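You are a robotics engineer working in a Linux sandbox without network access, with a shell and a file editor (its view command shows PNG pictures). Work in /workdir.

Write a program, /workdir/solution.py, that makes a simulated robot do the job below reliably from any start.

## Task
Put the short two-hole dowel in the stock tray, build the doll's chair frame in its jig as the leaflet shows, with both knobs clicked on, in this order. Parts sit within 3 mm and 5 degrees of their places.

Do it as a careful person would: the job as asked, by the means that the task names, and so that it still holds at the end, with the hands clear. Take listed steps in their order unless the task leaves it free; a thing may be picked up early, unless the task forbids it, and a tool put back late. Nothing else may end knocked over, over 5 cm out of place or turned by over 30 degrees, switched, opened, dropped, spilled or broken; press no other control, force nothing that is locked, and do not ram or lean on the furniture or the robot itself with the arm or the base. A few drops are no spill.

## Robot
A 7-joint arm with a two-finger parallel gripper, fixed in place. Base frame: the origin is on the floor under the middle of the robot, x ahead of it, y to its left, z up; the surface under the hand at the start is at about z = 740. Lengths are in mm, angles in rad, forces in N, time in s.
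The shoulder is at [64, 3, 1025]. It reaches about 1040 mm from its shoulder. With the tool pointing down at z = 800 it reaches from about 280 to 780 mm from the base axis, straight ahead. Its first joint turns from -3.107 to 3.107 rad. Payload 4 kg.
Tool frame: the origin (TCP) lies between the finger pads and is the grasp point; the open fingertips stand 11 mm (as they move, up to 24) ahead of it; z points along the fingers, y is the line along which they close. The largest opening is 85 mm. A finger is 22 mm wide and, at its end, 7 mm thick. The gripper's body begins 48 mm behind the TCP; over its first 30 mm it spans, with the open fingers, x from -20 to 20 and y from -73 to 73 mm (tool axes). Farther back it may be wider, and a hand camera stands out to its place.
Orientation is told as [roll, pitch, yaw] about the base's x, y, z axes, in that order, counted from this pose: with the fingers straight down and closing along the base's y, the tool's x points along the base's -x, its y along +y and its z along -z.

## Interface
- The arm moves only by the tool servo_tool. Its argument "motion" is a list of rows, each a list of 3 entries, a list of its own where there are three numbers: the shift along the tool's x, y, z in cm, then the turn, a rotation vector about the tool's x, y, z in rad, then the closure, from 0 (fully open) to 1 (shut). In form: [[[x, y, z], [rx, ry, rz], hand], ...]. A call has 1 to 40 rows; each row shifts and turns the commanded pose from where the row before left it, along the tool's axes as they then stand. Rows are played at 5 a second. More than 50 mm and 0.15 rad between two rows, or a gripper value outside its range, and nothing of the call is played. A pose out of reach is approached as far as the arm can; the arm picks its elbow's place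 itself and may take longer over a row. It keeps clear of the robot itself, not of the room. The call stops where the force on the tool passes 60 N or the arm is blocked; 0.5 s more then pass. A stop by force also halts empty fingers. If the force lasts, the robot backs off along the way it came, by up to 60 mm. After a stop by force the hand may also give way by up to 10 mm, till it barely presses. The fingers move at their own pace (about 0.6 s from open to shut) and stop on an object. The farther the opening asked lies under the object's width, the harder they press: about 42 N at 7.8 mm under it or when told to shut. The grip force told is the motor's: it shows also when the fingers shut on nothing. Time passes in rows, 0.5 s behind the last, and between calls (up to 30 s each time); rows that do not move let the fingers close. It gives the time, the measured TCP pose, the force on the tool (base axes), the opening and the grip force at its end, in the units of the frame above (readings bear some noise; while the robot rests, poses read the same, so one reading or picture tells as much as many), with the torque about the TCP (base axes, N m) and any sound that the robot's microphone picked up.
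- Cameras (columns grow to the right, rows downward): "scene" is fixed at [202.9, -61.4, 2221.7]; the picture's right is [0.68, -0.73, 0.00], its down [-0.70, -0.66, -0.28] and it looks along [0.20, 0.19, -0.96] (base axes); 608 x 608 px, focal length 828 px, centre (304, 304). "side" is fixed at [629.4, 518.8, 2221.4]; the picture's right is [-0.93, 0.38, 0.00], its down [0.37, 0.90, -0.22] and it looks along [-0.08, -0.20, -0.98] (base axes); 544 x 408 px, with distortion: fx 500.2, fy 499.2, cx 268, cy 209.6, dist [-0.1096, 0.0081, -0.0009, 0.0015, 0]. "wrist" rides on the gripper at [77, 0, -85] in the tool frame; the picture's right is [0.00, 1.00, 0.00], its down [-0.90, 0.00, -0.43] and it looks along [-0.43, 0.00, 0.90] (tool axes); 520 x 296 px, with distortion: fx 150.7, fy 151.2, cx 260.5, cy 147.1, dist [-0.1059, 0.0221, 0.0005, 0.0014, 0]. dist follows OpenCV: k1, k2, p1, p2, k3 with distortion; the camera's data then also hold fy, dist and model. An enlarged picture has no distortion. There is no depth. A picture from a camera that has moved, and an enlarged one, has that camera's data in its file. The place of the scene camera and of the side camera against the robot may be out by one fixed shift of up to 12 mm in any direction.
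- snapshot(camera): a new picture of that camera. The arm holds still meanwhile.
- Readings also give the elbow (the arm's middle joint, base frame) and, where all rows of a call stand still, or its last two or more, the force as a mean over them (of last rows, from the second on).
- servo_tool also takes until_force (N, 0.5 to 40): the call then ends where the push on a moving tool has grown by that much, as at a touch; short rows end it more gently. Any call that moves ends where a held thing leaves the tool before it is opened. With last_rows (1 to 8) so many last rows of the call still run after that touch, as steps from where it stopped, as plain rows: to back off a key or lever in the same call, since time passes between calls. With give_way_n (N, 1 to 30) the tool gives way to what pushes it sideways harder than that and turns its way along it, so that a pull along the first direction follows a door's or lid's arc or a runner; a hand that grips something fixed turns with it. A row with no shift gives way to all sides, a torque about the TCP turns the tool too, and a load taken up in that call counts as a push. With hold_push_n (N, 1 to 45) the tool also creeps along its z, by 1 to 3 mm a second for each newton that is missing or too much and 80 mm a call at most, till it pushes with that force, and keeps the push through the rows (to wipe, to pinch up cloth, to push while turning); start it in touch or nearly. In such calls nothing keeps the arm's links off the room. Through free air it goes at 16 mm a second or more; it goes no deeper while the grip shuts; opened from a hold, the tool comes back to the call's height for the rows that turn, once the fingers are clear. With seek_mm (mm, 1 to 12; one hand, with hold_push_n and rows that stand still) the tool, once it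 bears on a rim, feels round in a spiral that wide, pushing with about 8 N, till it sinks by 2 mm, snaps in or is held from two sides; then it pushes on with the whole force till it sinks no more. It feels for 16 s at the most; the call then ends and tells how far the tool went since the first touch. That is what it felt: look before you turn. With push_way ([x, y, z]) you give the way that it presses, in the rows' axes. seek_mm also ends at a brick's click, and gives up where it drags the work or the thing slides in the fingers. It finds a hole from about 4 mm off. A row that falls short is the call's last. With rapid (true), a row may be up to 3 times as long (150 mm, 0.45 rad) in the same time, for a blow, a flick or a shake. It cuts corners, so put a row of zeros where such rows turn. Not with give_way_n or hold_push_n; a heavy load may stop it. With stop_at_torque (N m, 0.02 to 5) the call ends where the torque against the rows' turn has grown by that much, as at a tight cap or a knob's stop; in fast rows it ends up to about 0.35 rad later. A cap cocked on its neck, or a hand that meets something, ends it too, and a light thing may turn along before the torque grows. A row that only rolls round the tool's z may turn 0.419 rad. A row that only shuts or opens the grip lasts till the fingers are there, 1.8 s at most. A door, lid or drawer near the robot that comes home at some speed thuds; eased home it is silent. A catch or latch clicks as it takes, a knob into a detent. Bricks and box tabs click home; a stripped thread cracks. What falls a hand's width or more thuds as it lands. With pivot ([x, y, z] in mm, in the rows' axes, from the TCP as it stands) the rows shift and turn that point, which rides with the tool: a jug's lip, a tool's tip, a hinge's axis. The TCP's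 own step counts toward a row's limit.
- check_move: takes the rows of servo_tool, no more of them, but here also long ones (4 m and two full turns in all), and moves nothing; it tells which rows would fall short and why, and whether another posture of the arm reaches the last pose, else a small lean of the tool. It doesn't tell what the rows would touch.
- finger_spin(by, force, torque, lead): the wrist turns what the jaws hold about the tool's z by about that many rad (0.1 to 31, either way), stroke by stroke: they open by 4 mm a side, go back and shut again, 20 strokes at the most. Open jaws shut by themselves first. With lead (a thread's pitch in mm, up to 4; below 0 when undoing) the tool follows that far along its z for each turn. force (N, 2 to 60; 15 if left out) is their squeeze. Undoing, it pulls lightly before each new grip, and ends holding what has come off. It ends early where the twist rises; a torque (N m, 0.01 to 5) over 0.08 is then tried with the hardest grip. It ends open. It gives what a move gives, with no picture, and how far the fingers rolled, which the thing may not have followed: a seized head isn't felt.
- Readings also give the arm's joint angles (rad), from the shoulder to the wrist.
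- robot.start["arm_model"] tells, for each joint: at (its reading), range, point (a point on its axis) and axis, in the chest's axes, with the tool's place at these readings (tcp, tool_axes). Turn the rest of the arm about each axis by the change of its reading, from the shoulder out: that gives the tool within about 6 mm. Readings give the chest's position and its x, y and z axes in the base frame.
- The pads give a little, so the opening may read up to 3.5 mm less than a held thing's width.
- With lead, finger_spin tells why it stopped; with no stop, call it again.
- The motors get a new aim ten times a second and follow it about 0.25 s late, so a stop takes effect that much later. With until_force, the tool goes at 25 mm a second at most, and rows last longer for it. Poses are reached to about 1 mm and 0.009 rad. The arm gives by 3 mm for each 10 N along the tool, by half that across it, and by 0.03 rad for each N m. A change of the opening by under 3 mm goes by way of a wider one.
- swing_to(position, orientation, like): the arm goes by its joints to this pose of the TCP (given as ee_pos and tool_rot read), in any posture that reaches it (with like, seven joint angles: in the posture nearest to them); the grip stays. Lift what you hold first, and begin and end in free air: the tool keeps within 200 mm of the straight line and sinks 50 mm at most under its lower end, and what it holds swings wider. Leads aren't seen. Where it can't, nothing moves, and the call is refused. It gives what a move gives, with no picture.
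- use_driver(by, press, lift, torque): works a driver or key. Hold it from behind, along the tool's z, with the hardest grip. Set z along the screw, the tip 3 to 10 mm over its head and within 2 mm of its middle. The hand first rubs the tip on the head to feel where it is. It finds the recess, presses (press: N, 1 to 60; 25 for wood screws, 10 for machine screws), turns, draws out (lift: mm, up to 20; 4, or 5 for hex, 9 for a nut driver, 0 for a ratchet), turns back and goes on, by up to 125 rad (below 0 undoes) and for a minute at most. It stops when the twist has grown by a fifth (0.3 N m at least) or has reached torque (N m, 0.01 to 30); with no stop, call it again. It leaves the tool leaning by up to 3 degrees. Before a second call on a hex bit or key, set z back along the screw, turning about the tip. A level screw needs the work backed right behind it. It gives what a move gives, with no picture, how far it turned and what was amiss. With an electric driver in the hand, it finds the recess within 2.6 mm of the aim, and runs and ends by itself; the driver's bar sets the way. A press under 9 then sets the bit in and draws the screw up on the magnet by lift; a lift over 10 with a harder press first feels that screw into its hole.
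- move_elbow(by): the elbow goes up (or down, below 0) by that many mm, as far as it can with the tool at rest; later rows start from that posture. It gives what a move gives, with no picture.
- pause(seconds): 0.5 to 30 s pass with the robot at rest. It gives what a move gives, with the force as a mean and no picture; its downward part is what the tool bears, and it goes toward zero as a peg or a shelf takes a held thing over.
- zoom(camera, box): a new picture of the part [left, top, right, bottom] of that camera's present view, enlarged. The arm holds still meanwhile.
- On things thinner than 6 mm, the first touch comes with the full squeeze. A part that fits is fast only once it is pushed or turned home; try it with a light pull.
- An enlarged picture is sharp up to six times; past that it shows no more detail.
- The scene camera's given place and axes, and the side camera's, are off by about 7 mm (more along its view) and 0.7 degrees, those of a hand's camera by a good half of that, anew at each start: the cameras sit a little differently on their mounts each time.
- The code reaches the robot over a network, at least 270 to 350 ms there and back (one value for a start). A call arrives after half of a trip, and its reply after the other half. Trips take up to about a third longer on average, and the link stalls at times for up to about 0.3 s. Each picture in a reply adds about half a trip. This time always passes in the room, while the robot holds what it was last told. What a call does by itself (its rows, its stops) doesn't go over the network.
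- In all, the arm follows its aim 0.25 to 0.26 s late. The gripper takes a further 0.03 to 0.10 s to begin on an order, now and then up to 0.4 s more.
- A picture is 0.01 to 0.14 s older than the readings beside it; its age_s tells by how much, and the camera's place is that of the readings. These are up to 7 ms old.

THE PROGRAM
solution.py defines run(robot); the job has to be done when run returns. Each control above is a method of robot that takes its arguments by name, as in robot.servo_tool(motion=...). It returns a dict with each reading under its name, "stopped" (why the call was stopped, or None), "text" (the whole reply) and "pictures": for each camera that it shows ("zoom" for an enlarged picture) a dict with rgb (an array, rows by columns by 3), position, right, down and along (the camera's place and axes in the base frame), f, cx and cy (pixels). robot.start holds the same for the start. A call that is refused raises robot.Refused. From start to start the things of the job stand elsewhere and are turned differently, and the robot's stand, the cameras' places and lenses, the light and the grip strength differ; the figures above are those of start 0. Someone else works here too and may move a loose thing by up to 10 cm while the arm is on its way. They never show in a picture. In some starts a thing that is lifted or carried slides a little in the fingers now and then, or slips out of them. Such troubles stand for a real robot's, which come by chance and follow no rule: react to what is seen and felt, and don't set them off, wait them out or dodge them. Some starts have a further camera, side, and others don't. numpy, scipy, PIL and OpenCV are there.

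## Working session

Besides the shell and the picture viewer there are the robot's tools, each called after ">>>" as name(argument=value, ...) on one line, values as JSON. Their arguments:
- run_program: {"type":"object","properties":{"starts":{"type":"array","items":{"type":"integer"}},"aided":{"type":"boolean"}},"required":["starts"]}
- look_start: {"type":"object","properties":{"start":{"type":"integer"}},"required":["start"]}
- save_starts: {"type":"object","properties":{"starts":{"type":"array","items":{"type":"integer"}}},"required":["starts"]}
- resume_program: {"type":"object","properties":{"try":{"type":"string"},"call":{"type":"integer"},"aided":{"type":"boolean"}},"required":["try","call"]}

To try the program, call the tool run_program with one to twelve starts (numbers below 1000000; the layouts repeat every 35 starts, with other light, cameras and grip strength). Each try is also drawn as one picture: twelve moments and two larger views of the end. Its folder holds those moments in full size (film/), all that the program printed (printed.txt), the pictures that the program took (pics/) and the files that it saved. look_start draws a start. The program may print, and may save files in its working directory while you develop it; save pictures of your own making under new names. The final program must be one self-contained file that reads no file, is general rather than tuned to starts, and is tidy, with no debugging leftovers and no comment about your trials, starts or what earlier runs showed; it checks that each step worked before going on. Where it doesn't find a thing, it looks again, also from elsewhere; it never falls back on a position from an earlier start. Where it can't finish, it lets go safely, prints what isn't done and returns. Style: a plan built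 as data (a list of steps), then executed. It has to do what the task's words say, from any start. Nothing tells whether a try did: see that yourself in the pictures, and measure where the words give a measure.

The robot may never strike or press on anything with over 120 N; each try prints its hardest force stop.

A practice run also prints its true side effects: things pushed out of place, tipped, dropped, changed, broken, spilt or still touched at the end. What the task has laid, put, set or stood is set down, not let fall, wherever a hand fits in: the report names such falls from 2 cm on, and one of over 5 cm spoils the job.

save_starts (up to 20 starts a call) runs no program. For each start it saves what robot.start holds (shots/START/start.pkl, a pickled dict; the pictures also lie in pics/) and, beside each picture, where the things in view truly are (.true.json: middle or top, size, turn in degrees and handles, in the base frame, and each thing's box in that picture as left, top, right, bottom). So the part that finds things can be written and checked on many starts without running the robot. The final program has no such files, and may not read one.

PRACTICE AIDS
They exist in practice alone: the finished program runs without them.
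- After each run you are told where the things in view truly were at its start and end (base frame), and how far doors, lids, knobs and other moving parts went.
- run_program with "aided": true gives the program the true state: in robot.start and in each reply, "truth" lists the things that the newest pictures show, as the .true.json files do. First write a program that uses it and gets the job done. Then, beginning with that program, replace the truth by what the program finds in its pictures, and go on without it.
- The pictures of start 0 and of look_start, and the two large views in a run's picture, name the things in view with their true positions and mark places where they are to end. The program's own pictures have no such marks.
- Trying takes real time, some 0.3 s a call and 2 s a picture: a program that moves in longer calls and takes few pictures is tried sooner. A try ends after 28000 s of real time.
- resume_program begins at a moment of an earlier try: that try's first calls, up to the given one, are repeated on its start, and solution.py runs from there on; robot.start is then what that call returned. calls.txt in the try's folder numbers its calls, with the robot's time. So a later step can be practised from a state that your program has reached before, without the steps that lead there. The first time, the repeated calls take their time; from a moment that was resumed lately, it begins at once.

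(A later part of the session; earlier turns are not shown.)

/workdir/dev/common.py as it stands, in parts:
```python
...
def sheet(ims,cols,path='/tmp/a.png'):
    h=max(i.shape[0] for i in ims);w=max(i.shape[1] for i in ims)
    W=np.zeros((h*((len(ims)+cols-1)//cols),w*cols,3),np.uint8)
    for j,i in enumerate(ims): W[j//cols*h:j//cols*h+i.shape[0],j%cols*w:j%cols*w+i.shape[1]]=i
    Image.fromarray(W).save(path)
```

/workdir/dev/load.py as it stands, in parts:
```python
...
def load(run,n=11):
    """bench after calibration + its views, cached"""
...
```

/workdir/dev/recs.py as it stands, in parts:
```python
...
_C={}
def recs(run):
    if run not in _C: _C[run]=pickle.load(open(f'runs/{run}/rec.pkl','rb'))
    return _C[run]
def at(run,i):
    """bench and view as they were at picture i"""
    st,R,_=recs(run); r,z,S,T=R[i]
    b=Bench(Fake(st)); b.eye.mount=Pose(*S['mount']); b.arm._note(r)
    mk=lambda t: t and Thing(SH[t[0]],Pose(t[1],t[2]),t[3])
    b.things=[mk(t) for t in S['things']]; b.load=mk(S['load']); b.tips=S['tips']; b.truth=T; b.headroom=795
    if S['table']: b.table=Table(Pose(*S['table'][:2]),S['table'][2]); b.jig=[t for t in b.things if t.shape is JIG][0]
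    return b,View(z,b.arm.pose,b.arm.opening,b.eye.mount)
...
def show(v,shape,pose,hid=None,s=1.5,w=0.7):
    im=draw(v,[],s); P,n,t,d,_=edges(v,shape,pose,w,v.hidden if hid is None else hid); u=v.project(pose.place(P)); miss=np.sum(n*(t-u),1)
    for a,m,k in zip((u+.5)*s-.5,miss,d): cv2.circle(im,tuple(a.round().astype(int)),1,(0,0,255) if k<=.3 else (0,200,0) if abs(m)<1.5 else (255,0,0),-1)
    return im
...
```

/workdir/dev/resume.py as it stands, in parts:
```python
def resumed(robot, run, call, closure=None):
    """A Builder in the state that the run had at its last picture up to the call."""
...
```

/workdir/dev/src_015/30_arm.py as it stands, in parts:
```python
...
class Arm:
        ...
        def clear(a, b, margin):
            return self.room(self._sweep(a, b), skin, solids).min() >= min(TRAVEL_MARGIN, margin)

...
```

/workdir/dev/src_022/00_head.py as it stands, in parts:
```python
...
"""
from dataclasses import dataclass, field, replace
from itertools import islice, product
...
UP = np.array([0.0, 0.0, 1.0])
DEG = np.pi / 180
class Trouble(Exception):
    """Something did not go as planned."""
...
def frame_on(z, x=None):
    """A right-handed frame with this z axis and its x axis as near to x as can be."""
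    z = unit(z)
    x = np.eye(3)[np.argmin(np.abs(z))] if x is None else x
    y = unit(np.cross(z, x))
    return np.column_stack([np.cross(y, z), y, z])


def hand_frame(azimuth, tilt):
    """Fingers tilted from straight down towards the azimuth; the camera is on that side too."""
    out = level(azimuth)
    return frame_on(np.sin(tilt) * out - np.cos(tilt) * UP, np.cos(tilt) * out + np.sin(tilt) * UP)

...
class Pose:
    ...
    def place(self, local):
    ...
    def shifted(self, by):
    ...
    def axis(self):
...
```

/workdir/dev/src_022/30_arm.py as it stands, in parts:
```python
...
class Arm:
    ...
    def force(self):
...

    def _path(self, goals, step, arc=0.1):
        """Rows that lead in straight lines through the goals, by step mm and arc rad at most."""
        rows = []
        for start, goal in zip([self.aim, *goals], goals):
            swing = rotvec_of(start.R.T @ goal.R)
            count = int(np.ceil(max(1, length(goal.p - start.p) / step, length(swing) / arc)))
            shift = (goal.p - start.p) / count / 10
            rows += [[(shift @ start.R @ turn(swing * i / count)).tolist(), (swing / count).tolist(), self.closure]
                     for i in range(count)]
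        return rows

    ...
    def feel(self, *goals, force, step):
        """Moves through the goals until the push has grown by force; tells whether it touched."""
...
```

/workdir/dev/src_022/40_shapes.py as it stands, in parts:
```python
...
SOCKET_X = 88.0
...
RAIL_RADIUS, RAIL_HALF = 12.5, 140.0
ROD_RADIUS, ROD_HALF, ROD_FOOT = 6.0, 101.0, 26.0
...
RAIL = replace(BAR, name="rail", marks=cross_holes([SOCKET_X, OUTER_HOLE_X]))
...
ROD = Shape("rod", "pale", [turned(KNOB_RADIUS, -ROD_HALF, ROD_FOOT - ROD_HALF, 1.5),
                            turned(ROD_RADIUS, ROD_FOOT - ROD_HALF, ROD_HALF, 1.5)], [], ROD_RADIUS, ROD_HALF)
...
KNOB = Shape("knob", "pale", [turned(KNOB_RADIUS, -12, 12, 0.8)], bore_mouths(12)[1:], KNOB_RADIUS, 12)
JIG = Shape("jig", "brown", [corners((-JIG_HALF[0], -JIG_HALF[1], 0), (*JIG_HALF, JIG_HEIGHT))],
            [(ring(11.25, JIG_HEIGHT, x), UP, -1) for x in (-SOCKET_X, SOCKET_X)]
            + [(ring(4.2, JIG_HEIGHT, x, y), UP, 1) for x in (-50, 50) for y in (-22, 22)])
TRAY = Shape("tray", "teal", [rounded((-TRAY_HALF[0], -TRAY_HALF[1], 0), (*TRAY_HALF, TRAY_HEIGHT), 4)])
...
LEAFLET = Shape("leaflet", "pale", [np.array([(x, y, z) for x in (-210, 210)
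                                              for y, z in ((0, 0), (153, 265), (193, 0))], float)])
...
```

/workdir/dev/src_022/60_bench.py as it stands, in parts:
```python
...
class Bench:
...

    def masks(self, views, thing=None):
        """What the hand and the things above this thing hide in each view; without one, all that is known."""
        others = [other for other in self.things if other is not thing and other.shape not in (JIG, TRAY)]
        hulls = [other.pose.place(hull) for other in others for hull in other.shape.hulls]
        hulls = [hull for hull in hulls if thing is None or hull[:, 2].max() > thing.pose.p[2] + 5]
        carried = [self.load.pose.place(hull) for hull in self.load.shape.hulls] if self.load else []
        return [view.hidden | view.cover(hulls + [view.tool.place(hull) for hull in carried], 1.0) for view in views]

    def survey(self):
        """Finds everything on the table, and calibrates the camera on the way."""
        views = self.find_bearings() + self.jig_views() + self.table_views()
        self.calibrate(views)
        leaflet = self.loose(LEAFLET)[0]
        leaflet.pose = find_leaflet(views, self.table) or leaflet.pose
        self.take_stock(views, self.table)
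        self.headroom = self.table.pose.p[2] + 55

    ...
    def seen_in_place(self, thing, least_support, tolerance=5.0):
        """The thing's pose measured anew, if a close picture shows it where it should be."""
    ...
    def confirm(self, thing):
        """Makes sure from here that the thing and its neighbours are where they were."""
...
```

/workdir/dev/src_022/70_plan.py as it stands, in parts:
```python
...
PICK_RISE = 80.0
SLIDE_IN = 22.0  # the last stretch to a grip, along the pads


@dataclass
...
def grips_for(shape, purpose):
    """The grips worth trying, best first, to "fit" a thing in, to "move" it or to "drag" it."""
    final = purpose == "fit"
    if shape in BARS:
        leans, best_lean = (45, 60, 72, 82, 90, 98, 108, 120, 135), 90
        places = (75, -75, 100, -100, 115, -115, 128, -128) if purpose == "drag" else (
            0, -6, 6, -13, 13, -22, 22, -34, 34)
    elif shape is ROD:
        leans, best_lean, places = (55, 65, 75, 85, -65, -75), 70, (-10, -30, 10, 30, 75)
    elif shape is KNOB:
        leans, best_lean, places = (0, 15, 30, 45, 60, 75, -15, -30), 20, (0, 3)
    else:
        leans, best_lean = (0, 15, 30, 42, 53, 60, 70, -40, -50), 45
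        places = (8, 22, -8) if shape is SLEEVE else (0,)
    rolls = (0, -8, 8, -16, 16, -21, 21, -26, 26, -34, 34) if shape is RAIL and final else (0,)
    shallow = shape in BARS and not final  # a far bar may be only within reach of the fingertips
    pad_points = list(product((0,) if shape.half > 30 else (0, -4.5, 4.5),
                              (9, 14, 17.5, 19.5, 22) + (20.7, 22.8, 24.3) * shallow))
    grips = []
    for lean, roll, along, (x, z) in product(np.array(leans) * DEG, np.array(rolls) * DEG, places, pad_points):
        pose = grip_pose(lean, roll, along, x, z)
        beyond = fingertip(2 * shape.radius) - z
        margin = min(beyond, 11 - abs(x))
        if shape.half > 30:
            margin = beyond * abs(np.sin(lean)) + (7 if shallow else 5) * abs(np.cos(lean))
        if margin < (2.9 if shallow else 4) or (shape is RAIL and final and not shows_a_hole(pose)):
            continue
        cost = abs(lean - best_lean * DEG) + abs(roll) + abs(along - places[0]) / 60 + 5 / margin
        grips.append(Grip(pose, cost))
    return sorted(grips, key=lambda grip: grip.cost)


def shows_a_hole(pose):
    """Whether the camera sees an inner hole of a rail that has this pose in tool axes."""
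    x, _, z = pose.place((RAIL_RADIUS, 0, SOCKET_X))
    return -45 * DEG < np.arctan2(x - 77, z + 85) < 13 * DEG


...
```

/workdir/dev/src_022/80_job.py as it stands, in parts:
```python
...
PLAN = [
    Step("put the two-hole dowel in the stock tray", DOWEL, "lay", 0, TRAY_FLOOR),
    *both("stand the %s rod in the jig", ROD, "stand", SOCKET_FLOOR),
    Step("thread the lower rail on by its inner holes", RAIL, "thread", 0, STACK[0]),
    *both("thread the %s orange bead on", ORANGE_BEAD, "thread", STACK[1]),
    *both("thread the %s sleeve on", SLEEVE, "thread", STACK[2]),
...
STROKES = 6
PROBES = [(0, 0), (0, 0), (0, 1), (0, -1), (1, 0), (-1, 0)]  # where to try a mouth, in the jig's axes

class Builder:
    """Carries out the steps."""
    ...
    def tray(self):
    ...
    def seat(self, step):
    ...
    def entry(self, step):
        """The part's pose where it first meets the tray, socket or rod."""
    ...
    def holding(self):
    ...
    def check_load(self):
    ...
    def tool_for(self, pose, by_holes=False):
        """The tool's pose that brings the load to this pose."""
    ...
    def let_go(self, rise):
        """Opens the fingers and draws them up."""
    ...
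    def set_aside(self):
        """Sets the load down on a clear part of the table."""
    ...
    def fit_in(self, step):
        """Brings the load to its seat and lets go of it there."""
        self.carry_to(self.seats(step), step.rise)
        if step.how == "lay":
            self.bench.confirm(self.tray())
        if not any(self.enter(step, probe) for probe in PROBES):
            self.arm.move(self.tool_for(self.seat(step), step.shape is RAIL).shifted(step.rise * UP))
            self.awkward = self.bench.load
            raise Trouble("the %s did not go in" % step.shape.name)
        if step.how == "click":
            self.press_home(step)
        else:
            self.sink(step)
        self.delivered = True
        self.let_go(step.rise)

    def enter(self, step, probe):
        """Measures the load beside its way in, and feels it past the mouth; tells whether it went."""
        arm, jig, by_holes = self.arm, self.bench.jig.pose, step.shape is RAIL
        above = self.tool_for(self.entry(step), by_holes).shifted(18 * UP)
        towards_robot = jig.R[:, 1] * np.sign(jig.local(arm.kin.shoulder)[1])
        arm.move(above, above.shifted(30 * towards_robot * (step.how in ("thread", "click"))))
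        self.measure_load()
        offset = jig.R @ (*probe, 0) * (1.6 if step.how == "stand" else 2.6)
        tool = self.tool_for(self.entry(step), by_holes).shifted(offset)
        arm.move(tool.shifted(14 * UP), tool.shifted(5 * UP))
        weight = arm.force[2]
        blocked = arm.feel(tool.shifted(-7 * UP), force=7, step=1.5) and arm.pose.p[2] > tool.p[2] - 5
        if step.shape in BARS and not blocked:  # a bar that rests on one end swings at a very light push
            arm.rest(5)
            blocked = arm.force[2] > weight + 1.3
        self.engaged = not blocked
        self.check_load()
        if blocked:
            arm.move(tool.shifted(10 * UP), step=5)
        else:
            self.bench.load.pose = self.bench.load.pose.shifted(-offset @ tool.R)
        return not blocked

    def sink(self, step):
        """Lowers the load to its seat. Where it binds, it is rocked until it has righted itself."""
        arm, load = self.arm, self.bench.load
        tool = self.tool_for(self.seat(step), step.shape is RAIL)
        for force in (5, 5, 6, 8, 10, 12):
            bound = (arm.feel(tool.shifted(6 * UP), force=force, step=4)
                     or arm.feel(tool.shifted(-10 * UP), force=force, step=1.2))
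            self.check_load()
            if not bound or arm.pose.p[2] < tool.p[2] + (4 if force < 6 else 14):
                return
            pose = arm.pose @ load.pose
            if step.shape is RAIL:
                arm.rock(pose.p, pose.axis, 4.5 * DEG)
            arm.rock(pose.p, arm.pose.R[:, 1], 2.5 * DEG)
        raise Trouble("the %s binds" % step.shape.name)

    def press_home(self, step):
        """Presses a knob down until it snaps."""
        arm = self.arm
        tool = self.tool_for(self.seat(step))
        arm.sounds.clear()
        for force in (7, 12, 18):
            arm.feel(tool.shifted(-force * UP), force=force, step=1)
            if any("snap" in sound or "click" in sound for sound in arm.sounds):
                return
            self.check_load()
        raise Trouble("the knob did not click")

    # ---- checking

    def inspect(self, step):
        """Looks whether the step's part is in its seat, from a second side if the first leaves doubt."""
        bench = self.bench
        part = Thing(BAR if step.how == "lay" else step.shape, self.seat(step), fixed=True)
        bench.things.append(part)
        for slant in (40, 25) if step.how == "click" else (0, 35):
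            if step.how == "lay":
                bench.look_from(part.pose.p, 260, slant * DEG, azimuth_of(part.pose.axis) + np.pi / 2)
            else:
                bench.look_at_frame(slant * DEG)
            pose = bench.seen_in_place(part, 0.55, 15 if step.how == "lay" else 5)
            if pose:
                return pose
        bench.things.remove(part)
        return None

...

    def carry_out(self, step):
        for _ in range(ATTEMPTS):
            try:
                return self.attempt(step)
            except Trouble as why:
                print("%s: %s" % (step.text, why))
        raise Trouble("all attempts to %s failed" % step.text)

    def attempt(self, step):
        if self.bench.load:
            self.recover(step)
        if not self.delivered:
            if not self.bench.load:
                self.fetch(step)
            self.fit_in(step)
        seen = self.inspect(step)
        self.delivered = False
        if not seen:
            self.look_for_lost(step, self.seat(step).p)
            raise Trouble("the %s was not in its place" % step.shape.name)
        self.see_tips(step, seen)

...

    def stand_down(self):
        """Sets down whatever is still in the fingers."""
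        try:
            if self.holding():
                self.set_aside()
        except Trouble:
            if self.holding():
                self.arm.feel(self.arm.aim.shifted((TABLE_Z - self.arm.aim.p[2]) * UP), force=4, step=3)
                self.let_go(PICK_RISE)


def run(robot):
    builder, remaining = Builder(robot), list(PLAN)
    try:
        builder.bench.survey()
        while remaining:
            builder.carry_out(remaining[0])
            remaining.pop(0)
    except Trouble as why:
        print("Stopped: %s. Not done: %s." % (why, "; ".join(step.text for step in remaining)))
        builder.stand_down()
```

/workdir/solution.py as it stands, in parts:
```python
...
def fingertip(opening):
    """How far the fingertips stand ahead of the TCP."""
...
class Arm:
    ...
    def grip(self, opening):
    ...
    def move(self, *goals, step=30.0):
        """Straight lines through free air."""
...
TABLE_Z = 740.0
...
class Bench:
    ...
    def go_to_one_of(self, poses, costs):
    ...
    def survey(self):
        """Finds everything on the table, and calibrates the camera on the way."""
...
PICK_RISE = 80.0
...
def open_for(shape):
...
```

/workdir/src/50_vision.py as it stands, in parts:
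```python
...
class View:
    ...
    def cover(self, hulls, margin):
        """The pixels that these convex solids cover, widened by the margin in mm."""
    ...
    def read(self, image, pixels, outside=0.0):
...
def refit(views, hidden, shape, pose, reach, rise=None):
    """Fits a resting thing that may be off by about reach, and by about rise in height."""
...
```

View /tmp/a.png

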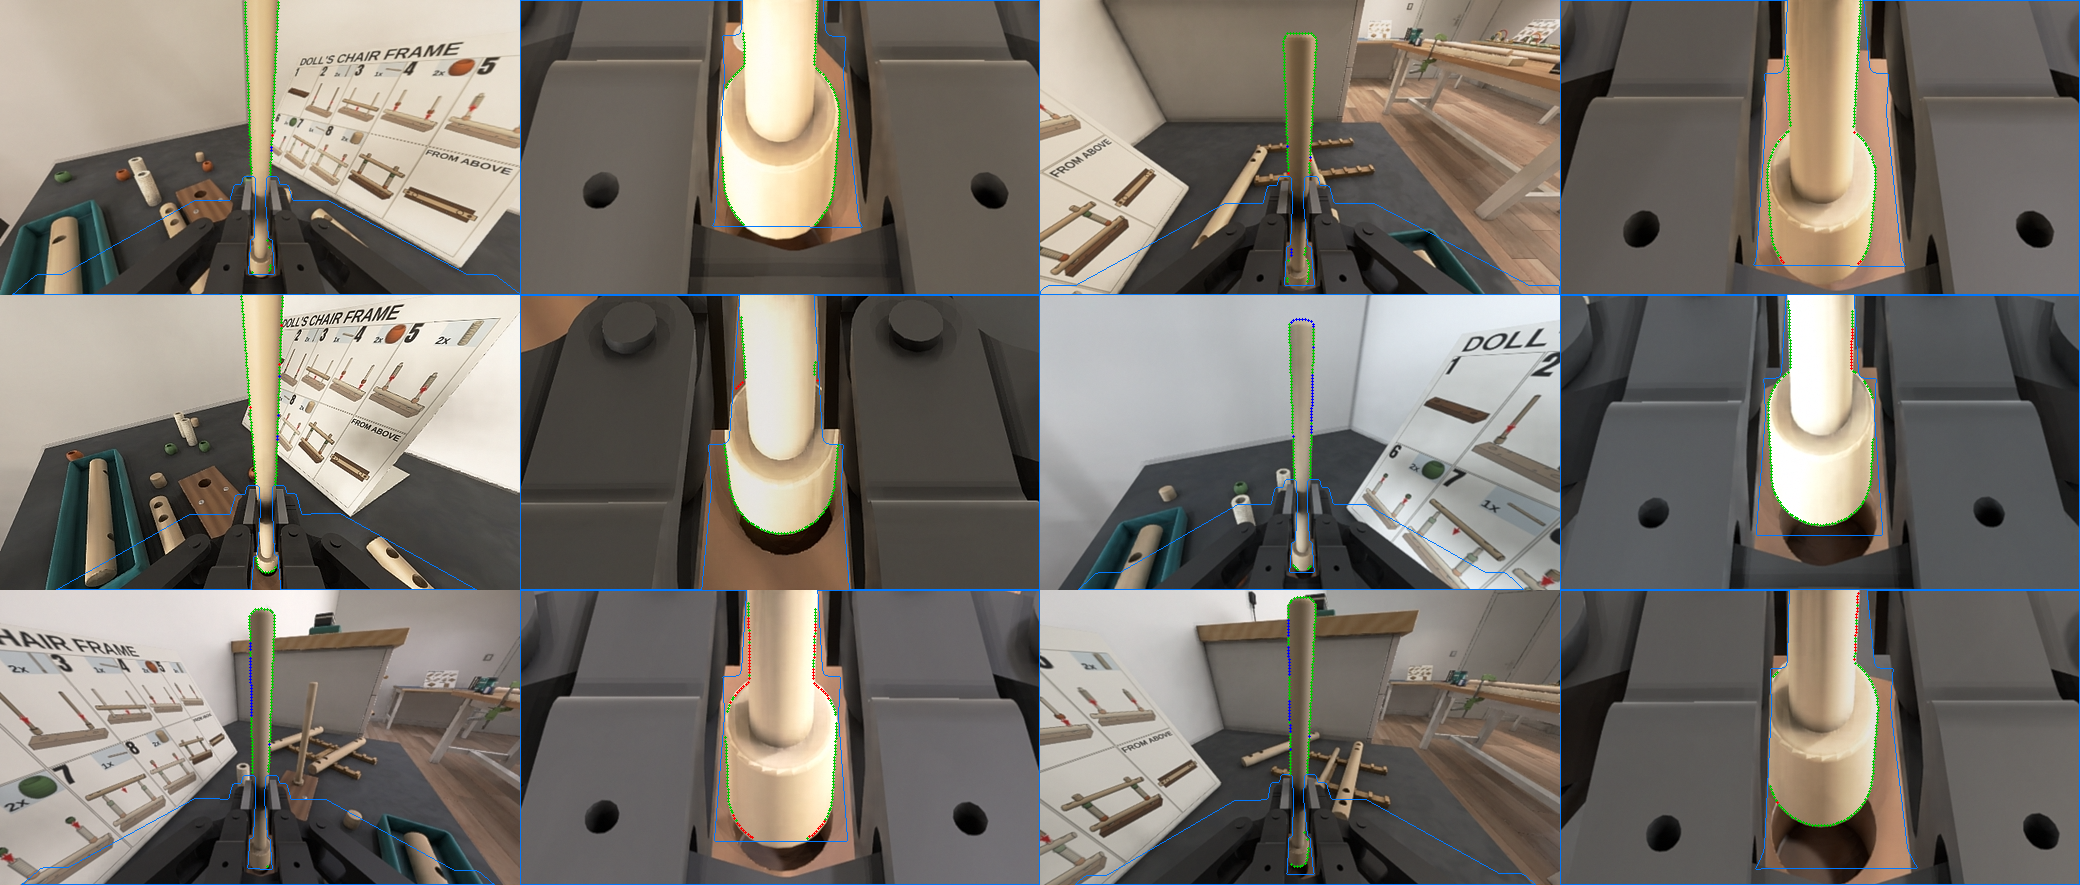

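```bash
cd /workdir && python - <<'E'
p='/workdir/src/70_plan.py'; s=open(p).read()
s=s.replace("(55, 65, 75, 85, -65, -75), 70, (-10, -30, 10, 30, 75)","(55, 65, 75, 85, -65, -75), 70, (10, 20, 30, -10, -30, 75)")
s=s.replace("""        if margin < (2.9 if shallow else 4) or (shape is RAIL and final and not shows_a_hole(pose)):
            continue
        cost = abs(lean - best_lean * DEG) + abs(roll) + abs(along - places[0]) / 60 + 5 / margin
""","""        if margin < (2.9 if shallow else 4) or (shape is RAIL and final and not in_view(pose.place(INNER_HOLE))):
            continue
        cost = abs(lean - best_lean * DEG) + abs(roll) + abs(along - places[0]) / 60 + 5 / margin
        if shape is ROD and final:  # only its two ends together tell how it sits in the fingers
            cost += sum(2 for end in (-ROD_HALF, ROD_HALF) if not in_view(pose.place(end * UP)))
""")
s=s.replace('''def shows_a_hole(pose):
    """Whether the camera sees an inner hole of a rail that has this pose in tool axes."""
    x, _, z = pose.place((RAIL_RADIUS, 0, SOCKET_X))
    return -45 * DEG < np.arctan2(x - 77, z + 85) < 13 * DEG
''','''def in_view(point):
    """Whether the camera sees a point, in tool axes, that is in line with the gap between the fingers."""
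    return -60 * DEG < np.arctan2(point[0] - 77, point[2] + 85) < 13 * DEG
''')
s=s.replace("SLIDE_IN = 22.0  # the last stretch to a grip, along the pads\n","SLIDE_IN = 22.0  # the last stretch to a grip, along the pads\nINNER_HOLE = (RAIL_RADIUS, 0, SOCKET_X)\n")
open(p,'w').write(s)
E
cat > /tmp/t.py <<'E'
exec(open('/workdir/dev/common.py').read())
seen=set()
for g in grips_for(ROD,'fit'):
    G=g.pose; lean=round(np.degrees(np.arctan2(G.axis[0],-G.axis[2]))); al=round(-G.p[0]/G.axis[0])
    if (lean,al) in seen: continue
    seen.add((lean,al)); print(lean,al,round(g.cost,2),[round(np.degrees(np.arctan2(p[0]-77,p[2]+85))) for p in (G.place(e*UP) for e in (-101,101))])
A=[np.degrees(np.arctan2(p[0]-77,p[2]+85)) for p in (g.pose.place(INNER_HOLE) for g in grips_for(RAIL,'fit'))]; print(len(A),min(A),max(A))
E
python /tmp/t.py
```

```text
75 10 0.4 [-56, 9]
65 10 0.41 [-52, 6]
75 20 0.57 [-57, 1]
65 20 0.57 [-52, -3]
55 10 0.59 [-47, -3]
75 30 0.74 [-58, -6]
65 30 0.74 [-53, -11]
85 10 0.74 [-60, 9]
55 20 0.76 [-47, -13]
55 30 0.93 [-47, -19]
85 20 1.45 [-60, 2]
65 75 1.49 [-55, -33]
75 75 1.63 [-60, -29]
55 75 1.68 [-49, -35]
75 -10 2.74 [-55, 25]
65 -10 2.74 [-50, 27]
85 30 2.92 [-63, -4]
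85 -10 2.92 [-59, 22]
55 -10 2.93 [-46, 25]
75 -30 3.07 [-52, 39]
65 -30 3.07 [-49, 47]
85 -30 3.25 [-56, 33]
55 -30 3.26 [-45, 58]
85 75 3.67 [-67, -29]
-65 10 4.67 [10, -71]
-65 20 4.84 [13, -68]
-65 -10 5.01 [2, -75]
-75 -10 5.18 [5, -70]
-75 10 5.19 [13, -64]
-65 -30 5.34 [-6, -79]
-75 -30 5.51 [-4, -74]
-75 30 5.52 [20, -60]
-65 75 5.76 [26, -50]
-75 75 5.93 [34, -49]
-65 30 7.01 [16, -66]
-75 20 7.01 [18, -65]
3035 -47.51369603308859 12.968591541377105
```

```bash
cd /workdir && python - <<'E'
p='/workdir/src/80_job.py'; s=open(p).read()
s=s.replace("""PROBES = [(0, 0), (0, 0), (0, 1), (0, -1), (1, 0), (-1, 0)]  # where to try a mouth, in the jig's axes""",
"""PROBES = [(0, 0), (0, 0), (0, 1), (0, -1), (1, 0), (-1, 0), (0, 2), (0, -2)]  # across and along the pads""")
s=s.replace("""        offset = jig.R @ (*probe, 0) * (1.6 if step.how == "stand" else 2.6)
""","""        offset = frame_on(UP, arm.pose.R[:, 1]) @ (*probe, 0) * (1.8 if step.how == "stand" else 2.6)
""")
s=s.replace("""        weight = arm.force[2]
        blocked = arm.feel(tool.shifted(-7 * UP), force=7, step=1.5) and arm.pose.p[2] > tool.p[2] - 5
""","""        weight, depth = arm.force[2], 7 if step.shape in (RAIL, KNOB) else 12
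        touched = arm.feel(tool.shifted(-depth * UP), force=7, step=1.5)
        blocked = touched and arm.pose.p[2] > tool.p[2] - 0.7 * depth
""")
s=s.replace("(4 if force < 6 else 14):","(4 if force < 6 else min(14, step.depth / 3)):")
open(p,'w').write(s)
E
grep -n 'click the' runs/022_start29/log.txt | head; grep -n -A14 '> inspect click' runs/022_start29/log.txt | grep -E 'rec|< measure' | cut -c1-120;  grep -A14 '> inspect click' runs/022_start{8,16,20}/log.txt runs/015_start*/log.txt | grep -E 'rec|< measure' | cut -c1-140 | tr -s ' '
```

```text
864: 909.6 #362  > carry_out  click the first knob on
865: 909.6 #362    > attempt  click the first knob on
866: 909.6 #362      > fetch  click the first knob on
896: 957.3 #374      > fit_in  click the first knob on
903: 963.6 #376        > enter  click the first knob on [0, 0]
912: 970.8 #380        > press_home  click the first knob on
917: 978.1 #383      > inspect  click the first knob on
934: 997.3 #390      > see_tips  click the first knob on Pose([556.8 220.7 948.1] ax[ -0.  -0. 100.])
937: 997.3 #390  > carry_out  click the second knob on
938: 997.3 #390    > attempt  click the second knob on
```

```bash
cd /workdir && for r in runs/022_start* runs/015_start*; do awk -v r=$r '/> inspect +click/{f=1} /> see_tips|> carry_out/{f=0} f&&/rec/{rec=$NF} f&&/< measure/{match($0,/sup.*/); printf "%s:%s %s; ", substr(r,6), rec, substr($0,RSTART,13)} END{print ""}' $r/log.txt; done
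```

```text
022_start16:111 sup 0.79 n156; 022_start16:116 sup 0.73 n137; 
022_start20:107 sup 0.73 n155; 022_start20:112 sup 0.81 n137; 
022_start29:95 sup 0.20 n41); 022_start29:96 sup 0.59 n134; 022_start29:101 sup 0.75 n137; 
022_start8:109 sup 0.70 n155; 022_start8:114 sup 0.76 n138; 
015_start1:85 sup 0.36 n138; 015_start1:86 sup 0.69 n146; 015_start1:90 sup 0.47 n137; 015_start1:91 sup 0.69 n146; 
015_start3:97 sup 0.56 n138; 015_start3:98 sup 0.64 n150; 015_start3:102 sup 0.68 n136; 
015_start5:100 sup 0.78 n138; 015_start5:104 sup 0.81 n137; 
015_start6:92 sup 0.54 n138; 015_start6:93 sup 0.72 n147; 015_start6:97 sup 0.74 n137; 
```

```bash
cd /workdir && cat > /tmp/t.py <<'E'
exec(open('/workdir/dev/recs.py').read())
ims=[]
for run,i in (('022_start29',95),('022_start29',96),('022_start29',101),('022_start8',109),('015_start1',85),('015_start1',86),('015_start1',90),('015_start3',97),('015_start6',92)):
    b,v=at(run,i); t=b.things[-1]; H=b.masks([v],t); f=refit([v],H,t.shape,t.pose,4,rise=.3); print(run,i,t.shape.name,round(f.support,2),f.count,f.pose.p-t.pose.p)
    ims.append(show(v,t.shape,f.pose,H[0],s=1.25))
sheet(ims,3)
E
python /tmp/t.py
```

```text
022_start29 95 knob 0.2 41 [ 0.4  -0.24  0.  ]
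022_start29 96 knob 0.59 134 [-0.45 -0.21 -0.02]
022_start29 101 knob 0.75 137 [ 0.42 -1.28 -0.02]
022_start8 109 knob 0.7 155 [-0.62  1.07 -0.03]
015_start1 85 knob 0.36 138 [-0.22  0.86  0.01]
015_start1 86 knob 0.69 146 [-1.26  0.65 -0.03]
015_start1 90 knob 0.47 137 [0.07 0.43 0.01]
015_start3 97 knob 0.56 138 [0.08 0.19 0.01]
015_start6 92 knob 0.54 138 [-0.14 -0.66 -0.02]
```

View /tmp/a.png

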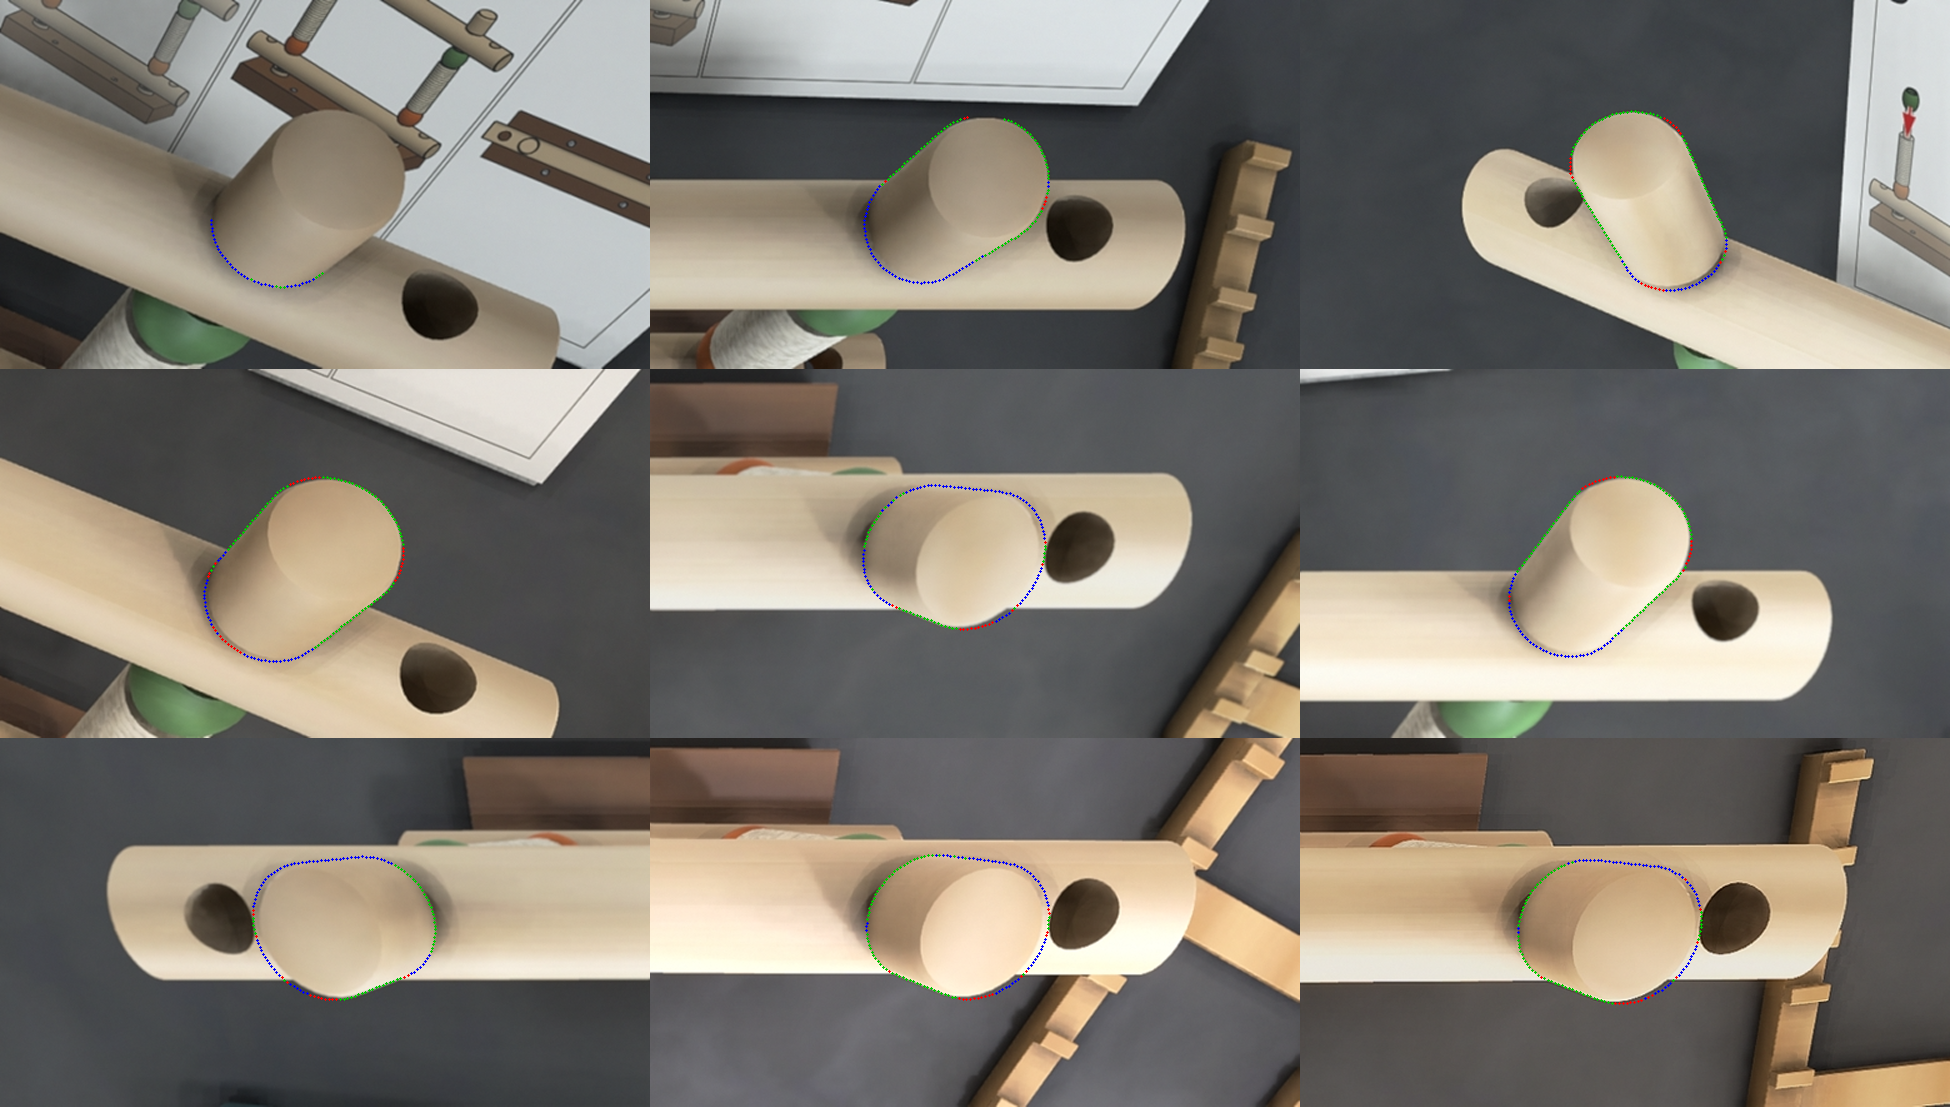

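```bash
cd /workdir && python - <<'E'
p='/workdir/src/60_bench.py'; s=open(p).read()
a=s.index('    def masks(self'); b=s.index('    def survey')
s=s[:a]+'''    def masks(self, views, thing=None):
        """What hides or blurs this thing's outline in each view; without a thing, all that is known."""
        def matters(other, hull):
            if thing is None:
                return True
            same_wood = thing.shape is KNOB and other.shape is RAIL
            return other.shape is not LEAFLET and (same_wood or hull[:, 2].max() > thing.pose.p[2] + 5)

        hulls = [(other, other.pose.place(hull)) for other in self.things for hull in other.shape.hulls
                 if other is not thing and other.shape not in (JIG, TRAY)]
        hulls = [hull for other, hull in hulls if matters(other, hull)]
        carried = [self.load.pose.place(hull) for hull in self.load.shape.hulls] if self.load else []
        return [view.hidden | view.cover(hulls + [view.tool.place(hull) for hull in carried], 1.0) for view in views]

'''+s[b:]
open(p,'w').write(s)
E
cat > /tmp/t.py <<'E'
exec(open('/workdir/dev/recs.py').read())
import re,collections
S=collections.defaultdict(list)
for run in sorted(glob.glob('runs/022_*')+glob.glob('runs/015_*')):
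    run=run[5:]; L=open(f'runs/{run}/log.txt').read().split('\n'); ins=False
    for l in L:
        if '> inspect' in l: ins=True
        if '< inspect' in l or '> see_tips' in l or '> look_for' in l or '> fetch' in l: ins=False
        if ins and 'zoom rec' in l:
            i=int(l.split()[-1]); b,v=at(run,i); t=b.things[-1]; H=b.masks([v],t); f=refit([v],H,t.shape,t.pose,4,rise=.3)
            S[t.shape.name].append('%.2f/%d'%(f.support,f.count))
    _C.clear()
for k in S: print(k,' '.join(sorted(S[k])))
E
python /tmp/t.py
```

```text
dowel 0.86/290 1.00/293 1.00/294 1.00/294
rod 0.07/192 0.11/220 0.77/193 0.84/191 0.84/193 0.84/193 0.85/190 0.85/192 0.85/192 0.85/193 0.85/193 0.85/193 0.85/194 0.85/194 0.86/193 0.86/193 0.86/195 0.86/195
rail 0.82/275 0.86/278 0.86/280 0.95/276 0.96/275 0.97/276 0.97/277 0.98/278 1.00/210 1.00/212 1.00/213 1.00/213 1.00/214 1.00/214 1.00/214 1.00/216
orange bead 0.91/45 0.95/44 0.96/45 0.98/45 0.98/47 1.00/44 1.00/45 1.00/45 1.00/45 1.00/45 1.00/45 1.00/46 1.00/46 1.00/47 1.00/47 1.00/47
sleeve 0.92/86 0.92/86 0.92/87 0.93/87 0.94/87 0.95/87 0.98/87 0.99/88 0.99/88 0.99/89 1.00/87 1.00/87 1.00/88 1.00/88 1.00/88 1.00/91
green bead 0.00/0 0.00/0 0.20/64 0.43/76 0.92/65 0.93/68 0.94/64 0.94/64 0.95/63 0.95/66 0.97/65 0.97/65 0.98/63 0.98/64 0.98/64 0.98/64 0.98/65 1.00/11 1.00/62 1.00/64 1.00/64
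knob 1.00/21 1.00/22 1.00/23 1.00/23 1.00/23 1.00/24 1.00/26 1.00/28 1.00/56 1.00/66 1.00/68 1.00/69 1.00/69 1.00/69 1.00/70 1.00/71 1.00/71 1.00/78 1.00/79 1.00/79 1.00/80
rail or dowel 0.94/240 1.00/235 1.00/236 1.00/240
```

```bash
cd /workdir && for r in runs/022_start* runs/015_start*; do awk -v r=$r '/> inspect.*green/{f=1} /> see_tips|> carry_out|> look_for|> fetch/{f=0} f&&/zoom rec/{rec=$NF; printf "%s:%s ", substr(r,6), rec} f&&/< measure/{match($0,/sup.*/); printf "%s; ", substr($0,RSTART,13)} END{print ""}' $r/log.txt; done; grep -n '!' runs/015_start*/log.txt | cut -c1-150 | head -20
```

```text
022_start16:84 sup 0.94 n64); 022_start16:91 sup 0.98 n65); 
022_start20:86 sup 0.97 n65); 022_start20:93 sup 0.98 n64); 
022_start29:74 sup 0.95 n63); 022_start29:81 sup 0.98 n64); 
022_start8:82 sup 0.94 n64); 022_start8:89 sup 0.93 n68); 
015_start1:65 sup 0.92 n65); 015_start1:71 sup 0.98 n64); 
015_start3:65 sup 0.97 n65); 015_start3:70 sup 0.43 n76); 015_start3:71 sup 0.20 n64); 015_start3:72 015_start3:73 015_start3:74 015_start3:83 sup 0.98 n63); 
015_start5:80 sup 1.00 n64); 015_start5:86 sup 0.95 n66); 
015_start6:72 sup 1.00 n64); 015_start6:78 sup 1.00 n62); 
runs/015_start3/log.txt:682: 804.5 #307        ! travel a swing was stopped: the held thing left the tool; the commanded pose is now the measured one
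runs/015_start3/log.txt:683: 804.5 #307      ! carry_to a swing was stopped: the held thing left the tool; the commanded pose is now the measured one
runs/015_start3/log.txt:684: 804.5 #307    ! fit_in a swing was stopped: the held thing left the tool; the commanded pose is now the measured one
runs/015_start3/log.txt:745: 873.8 #335      ! pick_up a move was stopped: stopped in row 9: the held thing left the tool; the commanded pose is now t
runs/015_start3/log.txt:746: 873.8 #335    ! fetch a move was stopped: stopped in row 9: the held thing left the tool; the commanded pose is now the m
runs/015_start5/log.txt:164: 219.8 #72         ! travel a swing was refused: it found no way there; nothing moved
runs/015_start5/log.txt:165: 219.8 #72       ! carry_to a swing was refused: it found no way there; nothing moved
runs/015_start5/log.txt:166: 219.8 #72     ! fit_in a swing was refused: it found no way there; nothing moved
runs/015_start5/log.txt:315: 382.6 #138      ! pick_up the hand met something on its way to the rail
runs/015_start5/log.txt:316: 382.6 #138    ! fetch the hand met something on its way to the rail
runs/015_start5/log.txt:502: 568.4 #220            ! travel a swing was refused: it found no way there; nothing moved
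runs/015_start5/log.txt:503: 568.4 #220          ! search_for a swing was refused: it found no way there; nothing moved
runs/015_start5/log.txt:504: 568.4 #220        ! find_again a swing was refused: it found no way there; nothing moved
runs/015_start5/log.txt:505: 568.4 #220      ! set_aside a swing was refused: it found no way there; nothing moved
runs/015_start5/log.txt:506: 568.4 #220    ! fetch a swing was refused: it found no way there; nothing moved
runs/015_start6/log.txt:500: 613.6 #223        ! travel a swing was stopped: the held thing left the tool; the commanded pose is now the measured one
runs/015_start6/log.txt:501: 613.6 #223      ! carry_to a swing was stopped: the held thing left the tool; the commanded pose is now the measured one
runs/015_start6/log.txt:502: 613.6 #223    ! fit_in a swing was stopped: the held thing left the tool; the commanded pose is now the measured one
```

```bash
cd /workdir && python - <<'E'
p='/workdir/src/80_job.py'; s=open(p).read()
s=s.replace("""            self.bench.confirm(self.tray())
        if not any(""","""            self.bench.confirm(self.tray())
        self.arm.sounds.clear()
        if not any(""")
s=s.replace("blocked = touched and arm.pose.p[2] > tool.p[2] - 0.7 * depth","blocked = touched and arm.pose.p[2] > tool.p[2] - 0.7 * depth and not arm.heard_a_click()")
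s=s.replace("""        arm.sounds.clear()
        for force in (7, 12, 18):
            arm.feel(tool.shifted(-force * UP), force=force, step=1)
            if any("snap" in sound or "click" in sound for sound in arm.sounds):
                return
            self.check_load()
        raise Trouble("the knob did not click")
""","""        for force in (7, 12, 18):
            arm.feel(tool.shifted(-force * UP), force=force, step=1)
            if arm.heard_a_click():
                return
            self.check_load()
        raise Trouble("the knob did not click")
""")
s=s.replace("bench.seen_in_place(part, 0.55,","bench.seen_in_place(part, 0.6,")
open(p,'w').write(s)
p='/workdir/src/30_arm.py'; s=open(p).read()
s=s.replace('''    def _path(self''','''    def heard_a_click(self):
        return any("snap" in sound or "click" in sound for sound in self.sounds)

    def _path(self''')
open(p,'w').write(s)
E
grep -h -o "'heard': [^}]*" runs/022_*/log.txt runs/015_*/log.txt runs/020_*/log.txt| sort | uniq -c; grep -h -B7 -A3 "'heard': 'snap" runs/022_start16/log.txt | cut -c1-170 | tr -s ' '
```

```text
      3 'heard': 'snap'
      2 'heard': 'snap', 'stopped in row 10': "the force on the tool changed by as much as was asked; the commanded pose now lies on the row's line, as far along as the tool got"
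      1 'heard': 'snap', 'stopped in row 11': "the force on the tool changed by as much as was asked; the commanded pose now lies on the row's line, as far along as the tool got"
      4 'heard': 'snap', 'stopped in row 12': "the force on the tool changed by as much as was asked; the commanded pose now lies on the row's line, as far along as the tool got"
      6 'heard': 'snap', 'stopped in row 13': "the force on the tool changed by as much as was asked; the commanded pose now lies on the row's line, as far along as the tool got"
      3 'heard': 'thud'
1195.0 #447 . zoom rec 110
1195.0 #447 > fit_held [] knob Pose([ 469.3 -238.6 977.5] ax[ 0. -0.2 100. ])
1195.0 #447 < fit_held Fit([ 469.2 -238.5 977.2] ax[ 0. -0.4 100. ] sup 0.91 n98) 
1197.8 #448 . servo_tool 5 [ 499.2 -234.4 979.8] F [ 0. -0.1 -0.4] w 22.2 36.0 
1200.3 #449 . servo_tool 8 {'until_force': 7} [ 499.2 -234.6 968.7] F [-0.9 0.5 0.8] w 22.2 36.0 
1200.3 #449 < enter True 
1200.3 #449 > press_home click the first knob on
1203.6 #450 . servo_tool 13 {'until_force': 7} [ 500.1 -234.7 962.2] F [ 0.7 -0.4 0.3] w 22.2 36.0 stopped in row 13: the force on the tool changed by as much 
1203.6 #450 > let_go 40.0
1205.0 #451 . servo_tool 2 [ 499.4 -234.1 962.4] F [ 0.1 -0.1 0.2] w 28.9 0.1 
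1207.0 #452 . servo_tool 6 [ 499.6 -234.5 1001.5] F [0. 0.2 0.3] w 28.9 0.0 
--
1266.7 #473 . zoom rec 115
1266.7 #473 > fit_held [] knob Pose([469.4 -62.1 977.7] ax[ 0.3 0.7 100. ])
1266.7 #473 < fit_held Fit([469.2 -61.4 979.1] ax[-0.9 9.3 99.6] sup 0.90 n99) 
1269.8 #474 . servo_tool 5 [500.9 -68.7 979.3] F [ 0.1 -0. -0.1] w 22.1 29.6 
1272.2 #475 . servo_tool 8 {'until_force': 7} [500.7 -67.8 967.6] F [ 0. 0.6 -0.1] w 22.1 29.7 
1272.2 #475 < enter True 
1272.2 #475 > press_home click the second knob on
1275.0 #476 . servo_tool 13 {'until_force': 7} [501. -68.3 963.4] F [ 0.7 -0.9 0. ] w 21.4 29.7 stopped in row 10: the force on the tool changed by as much as 
1275.0 #476 > let_go 40.0
1276.7 #477 . servo_tool 2 [501. -68.3 963.4] F [-0.1 -0.3 0.2] w 28.9 0.1 
1278.7 #478 . servo_tool 6 [ 500.4 -68. 1003.5] F [-0.1 0.3 0.2] w 28.9 0.1 
```

```bash
cd /workdir && python - <<'E'
p='/workdir/src/80_job.py'; s=open(p).read()
s=s.replace("""        self.arm.sounds.clear()
        if not any(""","""        if not any(""")
s=s.replace("""        if step.how == "click":
            self.press_home(step)
        else:""","""        if step.how == "click":
            self.arm.feel(self.tool_for(self.seat(step)).shifted(-7 * UP), force=7, step=1)
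        else:""")
a=s.index('    def press_home'); b=s.index('    # ---- checking')
s=s[:a]+'''    def press_home(self, step):
        """Presses on a knob that has not clicked yet, with the shut fingertips."""
        arm = self.arm
        arm.grip(0)
        above = self.entry(step).p + (KNOB.half + fingertip(0) + 25) * UP
        poses = [Pose(above, hand_frame(heading, 0)) for heading in np.arange(0, 360, 30) * DEG]
        self.bench.go_to_one_of(poses, np.zeros(len(poses)))
        start = arm.aim
        arm.feel(start.shifted(-50 * UP), force=20, step=2)
        arm.move(start)
        arm.grip(open_for(KNOB))
        if not arm.heard_a_click():
            print("%s: no click was heard" % step.text)

'''+s[b:]
s=s.replace("""    def carry_out(self, step):
""","""    def carry_out(self, step):
        self.arm.sounds.clear()
""")
s=s.replace("""            self.fit_in(step)
        seen =""","""            self.fit_in(step)
        if step.how == "click" and not self.arm.heard_a_click():
            self.press_home(step)
        seen =""")
a=s.index('    def stand_down')
s=s[:a]+'''    def stand_down(self):
        """Sets down whatever is still in the fingers: on a clear place or, failing that, straight below."""
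        with suppress(Trouble):
            if self.holding() and not self.engaged:
                self.set_aside()
        with suppress(Trouble):
            if self.holding():
                self.arm.feel(self.arm.aim.shifted((TABLE_Z - self.arm.aim.p[2]) * UP), force=4, step=3)
                self.let_go(PICK_RISE)


def run(robot):
    builder, remaining = Builder(robot), list(PLAN)
    try:
        builder.bench.survey()
        while remaining:
            builder.carry_out(remaining[0])
            remaining.pop(0)
    except Trouble as why:
        print("Stopped: %s. Not done: %s." % (why, "; ".join(step.text for step in remaining)))
        builder.stand_down()
'''
open(p,'w').write(s)
p='/workdir/src/00_head.py'; s=open(p).read()
s=s.replace("from dataclasses","from contextlib import suppress\nfrom dataclasses"); open(p,'w').write(s)
E
cat > dev/expE.py <<'E'
def main(robot):
    B = resumed(robot, '022_start16', 449)
    step = PLAN[-2]; B.engaged = True; B.taken_from = B.arm.pose.p
    B.carry_out(step)
E
cat src/*.py dev/log.py dev/resume.py dev/expE.py > solution.py; python -m py_compile solution.py
```

```text
(no output)
```

>>> resume_program(try="022_start16", call=449, aided=true)

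```text
start 16: the program ran to its end; ended at 1878 s after 201 calls; force stops 0; side effects: none; picture: runs/023_start16/film.png
truly, at the start (base frame, mm): short two-hole dowel middle [314.0, -522.0, 753.0], turned 89.0 degrees; stock tray inside top [329.0, -124.0, 745.0], turned 98.0 degrees; knobbed rod middle [472.0, -477.0, 758.0], turned 8.0 degrees; four-hole rail middle [446.0, -187.0, 753.0], turned 91.0 degrees; frame bead middle [386.0, 147.0, 751.0], turned -115.0 degrees; frame bead middle [608.0, -70.0, 751.0], turned -23.0 degrees; corded sleeve middle [424.0, 79.0, 774.0], turned -31.0 degrees; knobbed rod middle [522.0, -470.0, 758.0], turned 8.0 degrees; four-hole rail middle [611.0, -362.0, 753.0], turned -101.0 degrees; frame bead middle [562.0, 53.0, 751.0], turned 75.0 degrees; frame bead middle [274.0, 229.0, 751.0], turned -131.0 degrees; corded sleeve middle [428.0, 5.0, 774.0], turned -143.0 degrees; end knob middle [633.0, -159.0, 752.0], turned -55.0 degrees; end knob middle [568.0, 121.0, 752.0], turned -40.0 degrees; stock tray middle [329.0, -124.0, 755.0], turned 98.0 degrees; chair frame leaflet middle [809.0, -181.0, 873.0], turned -91.0 degrees
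truly, at the end (base frame, mm): 
click the first knob on: no click was heard
click the first knob on: the knob was not in its place
click the first knob on: no click was heard
click the first knob on: the knob was not in its place
click the first knob on: the knob was not where it had been
click the first knob on: no click was heard
click the first knob on: the knob was not in its place
click the first knob on: the knob cannot be gripped where it lies
click the first knob on: the knob cannot be gripped where it lies
click the first knob on: the knob cannot be gripped where it lies
click the first knob on: the knob cannot be gripped where it lies
click the first knob on: the knob cannot be gripped where it lies
click the first knob on: the knob cannot be gripped where it lies
Traceback (most recent call last):
  File "solution.py", line 2032, in run
    try: main(robot)
         ~~~~^^^^^^^
  File "solution.py", line 2041, in main
    B.carry_out(step)
    ~~~~~~~~~~~^^^^^^
  File "solution.py", line 1978, in g
    r = f(*a, **k)
  File "solution.py", line 1877, in carry_out
    raise Trouble("all attempts to %s failed" % step.text)
<run_path>.Trouble: all attempts to click the first knob on failed
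```

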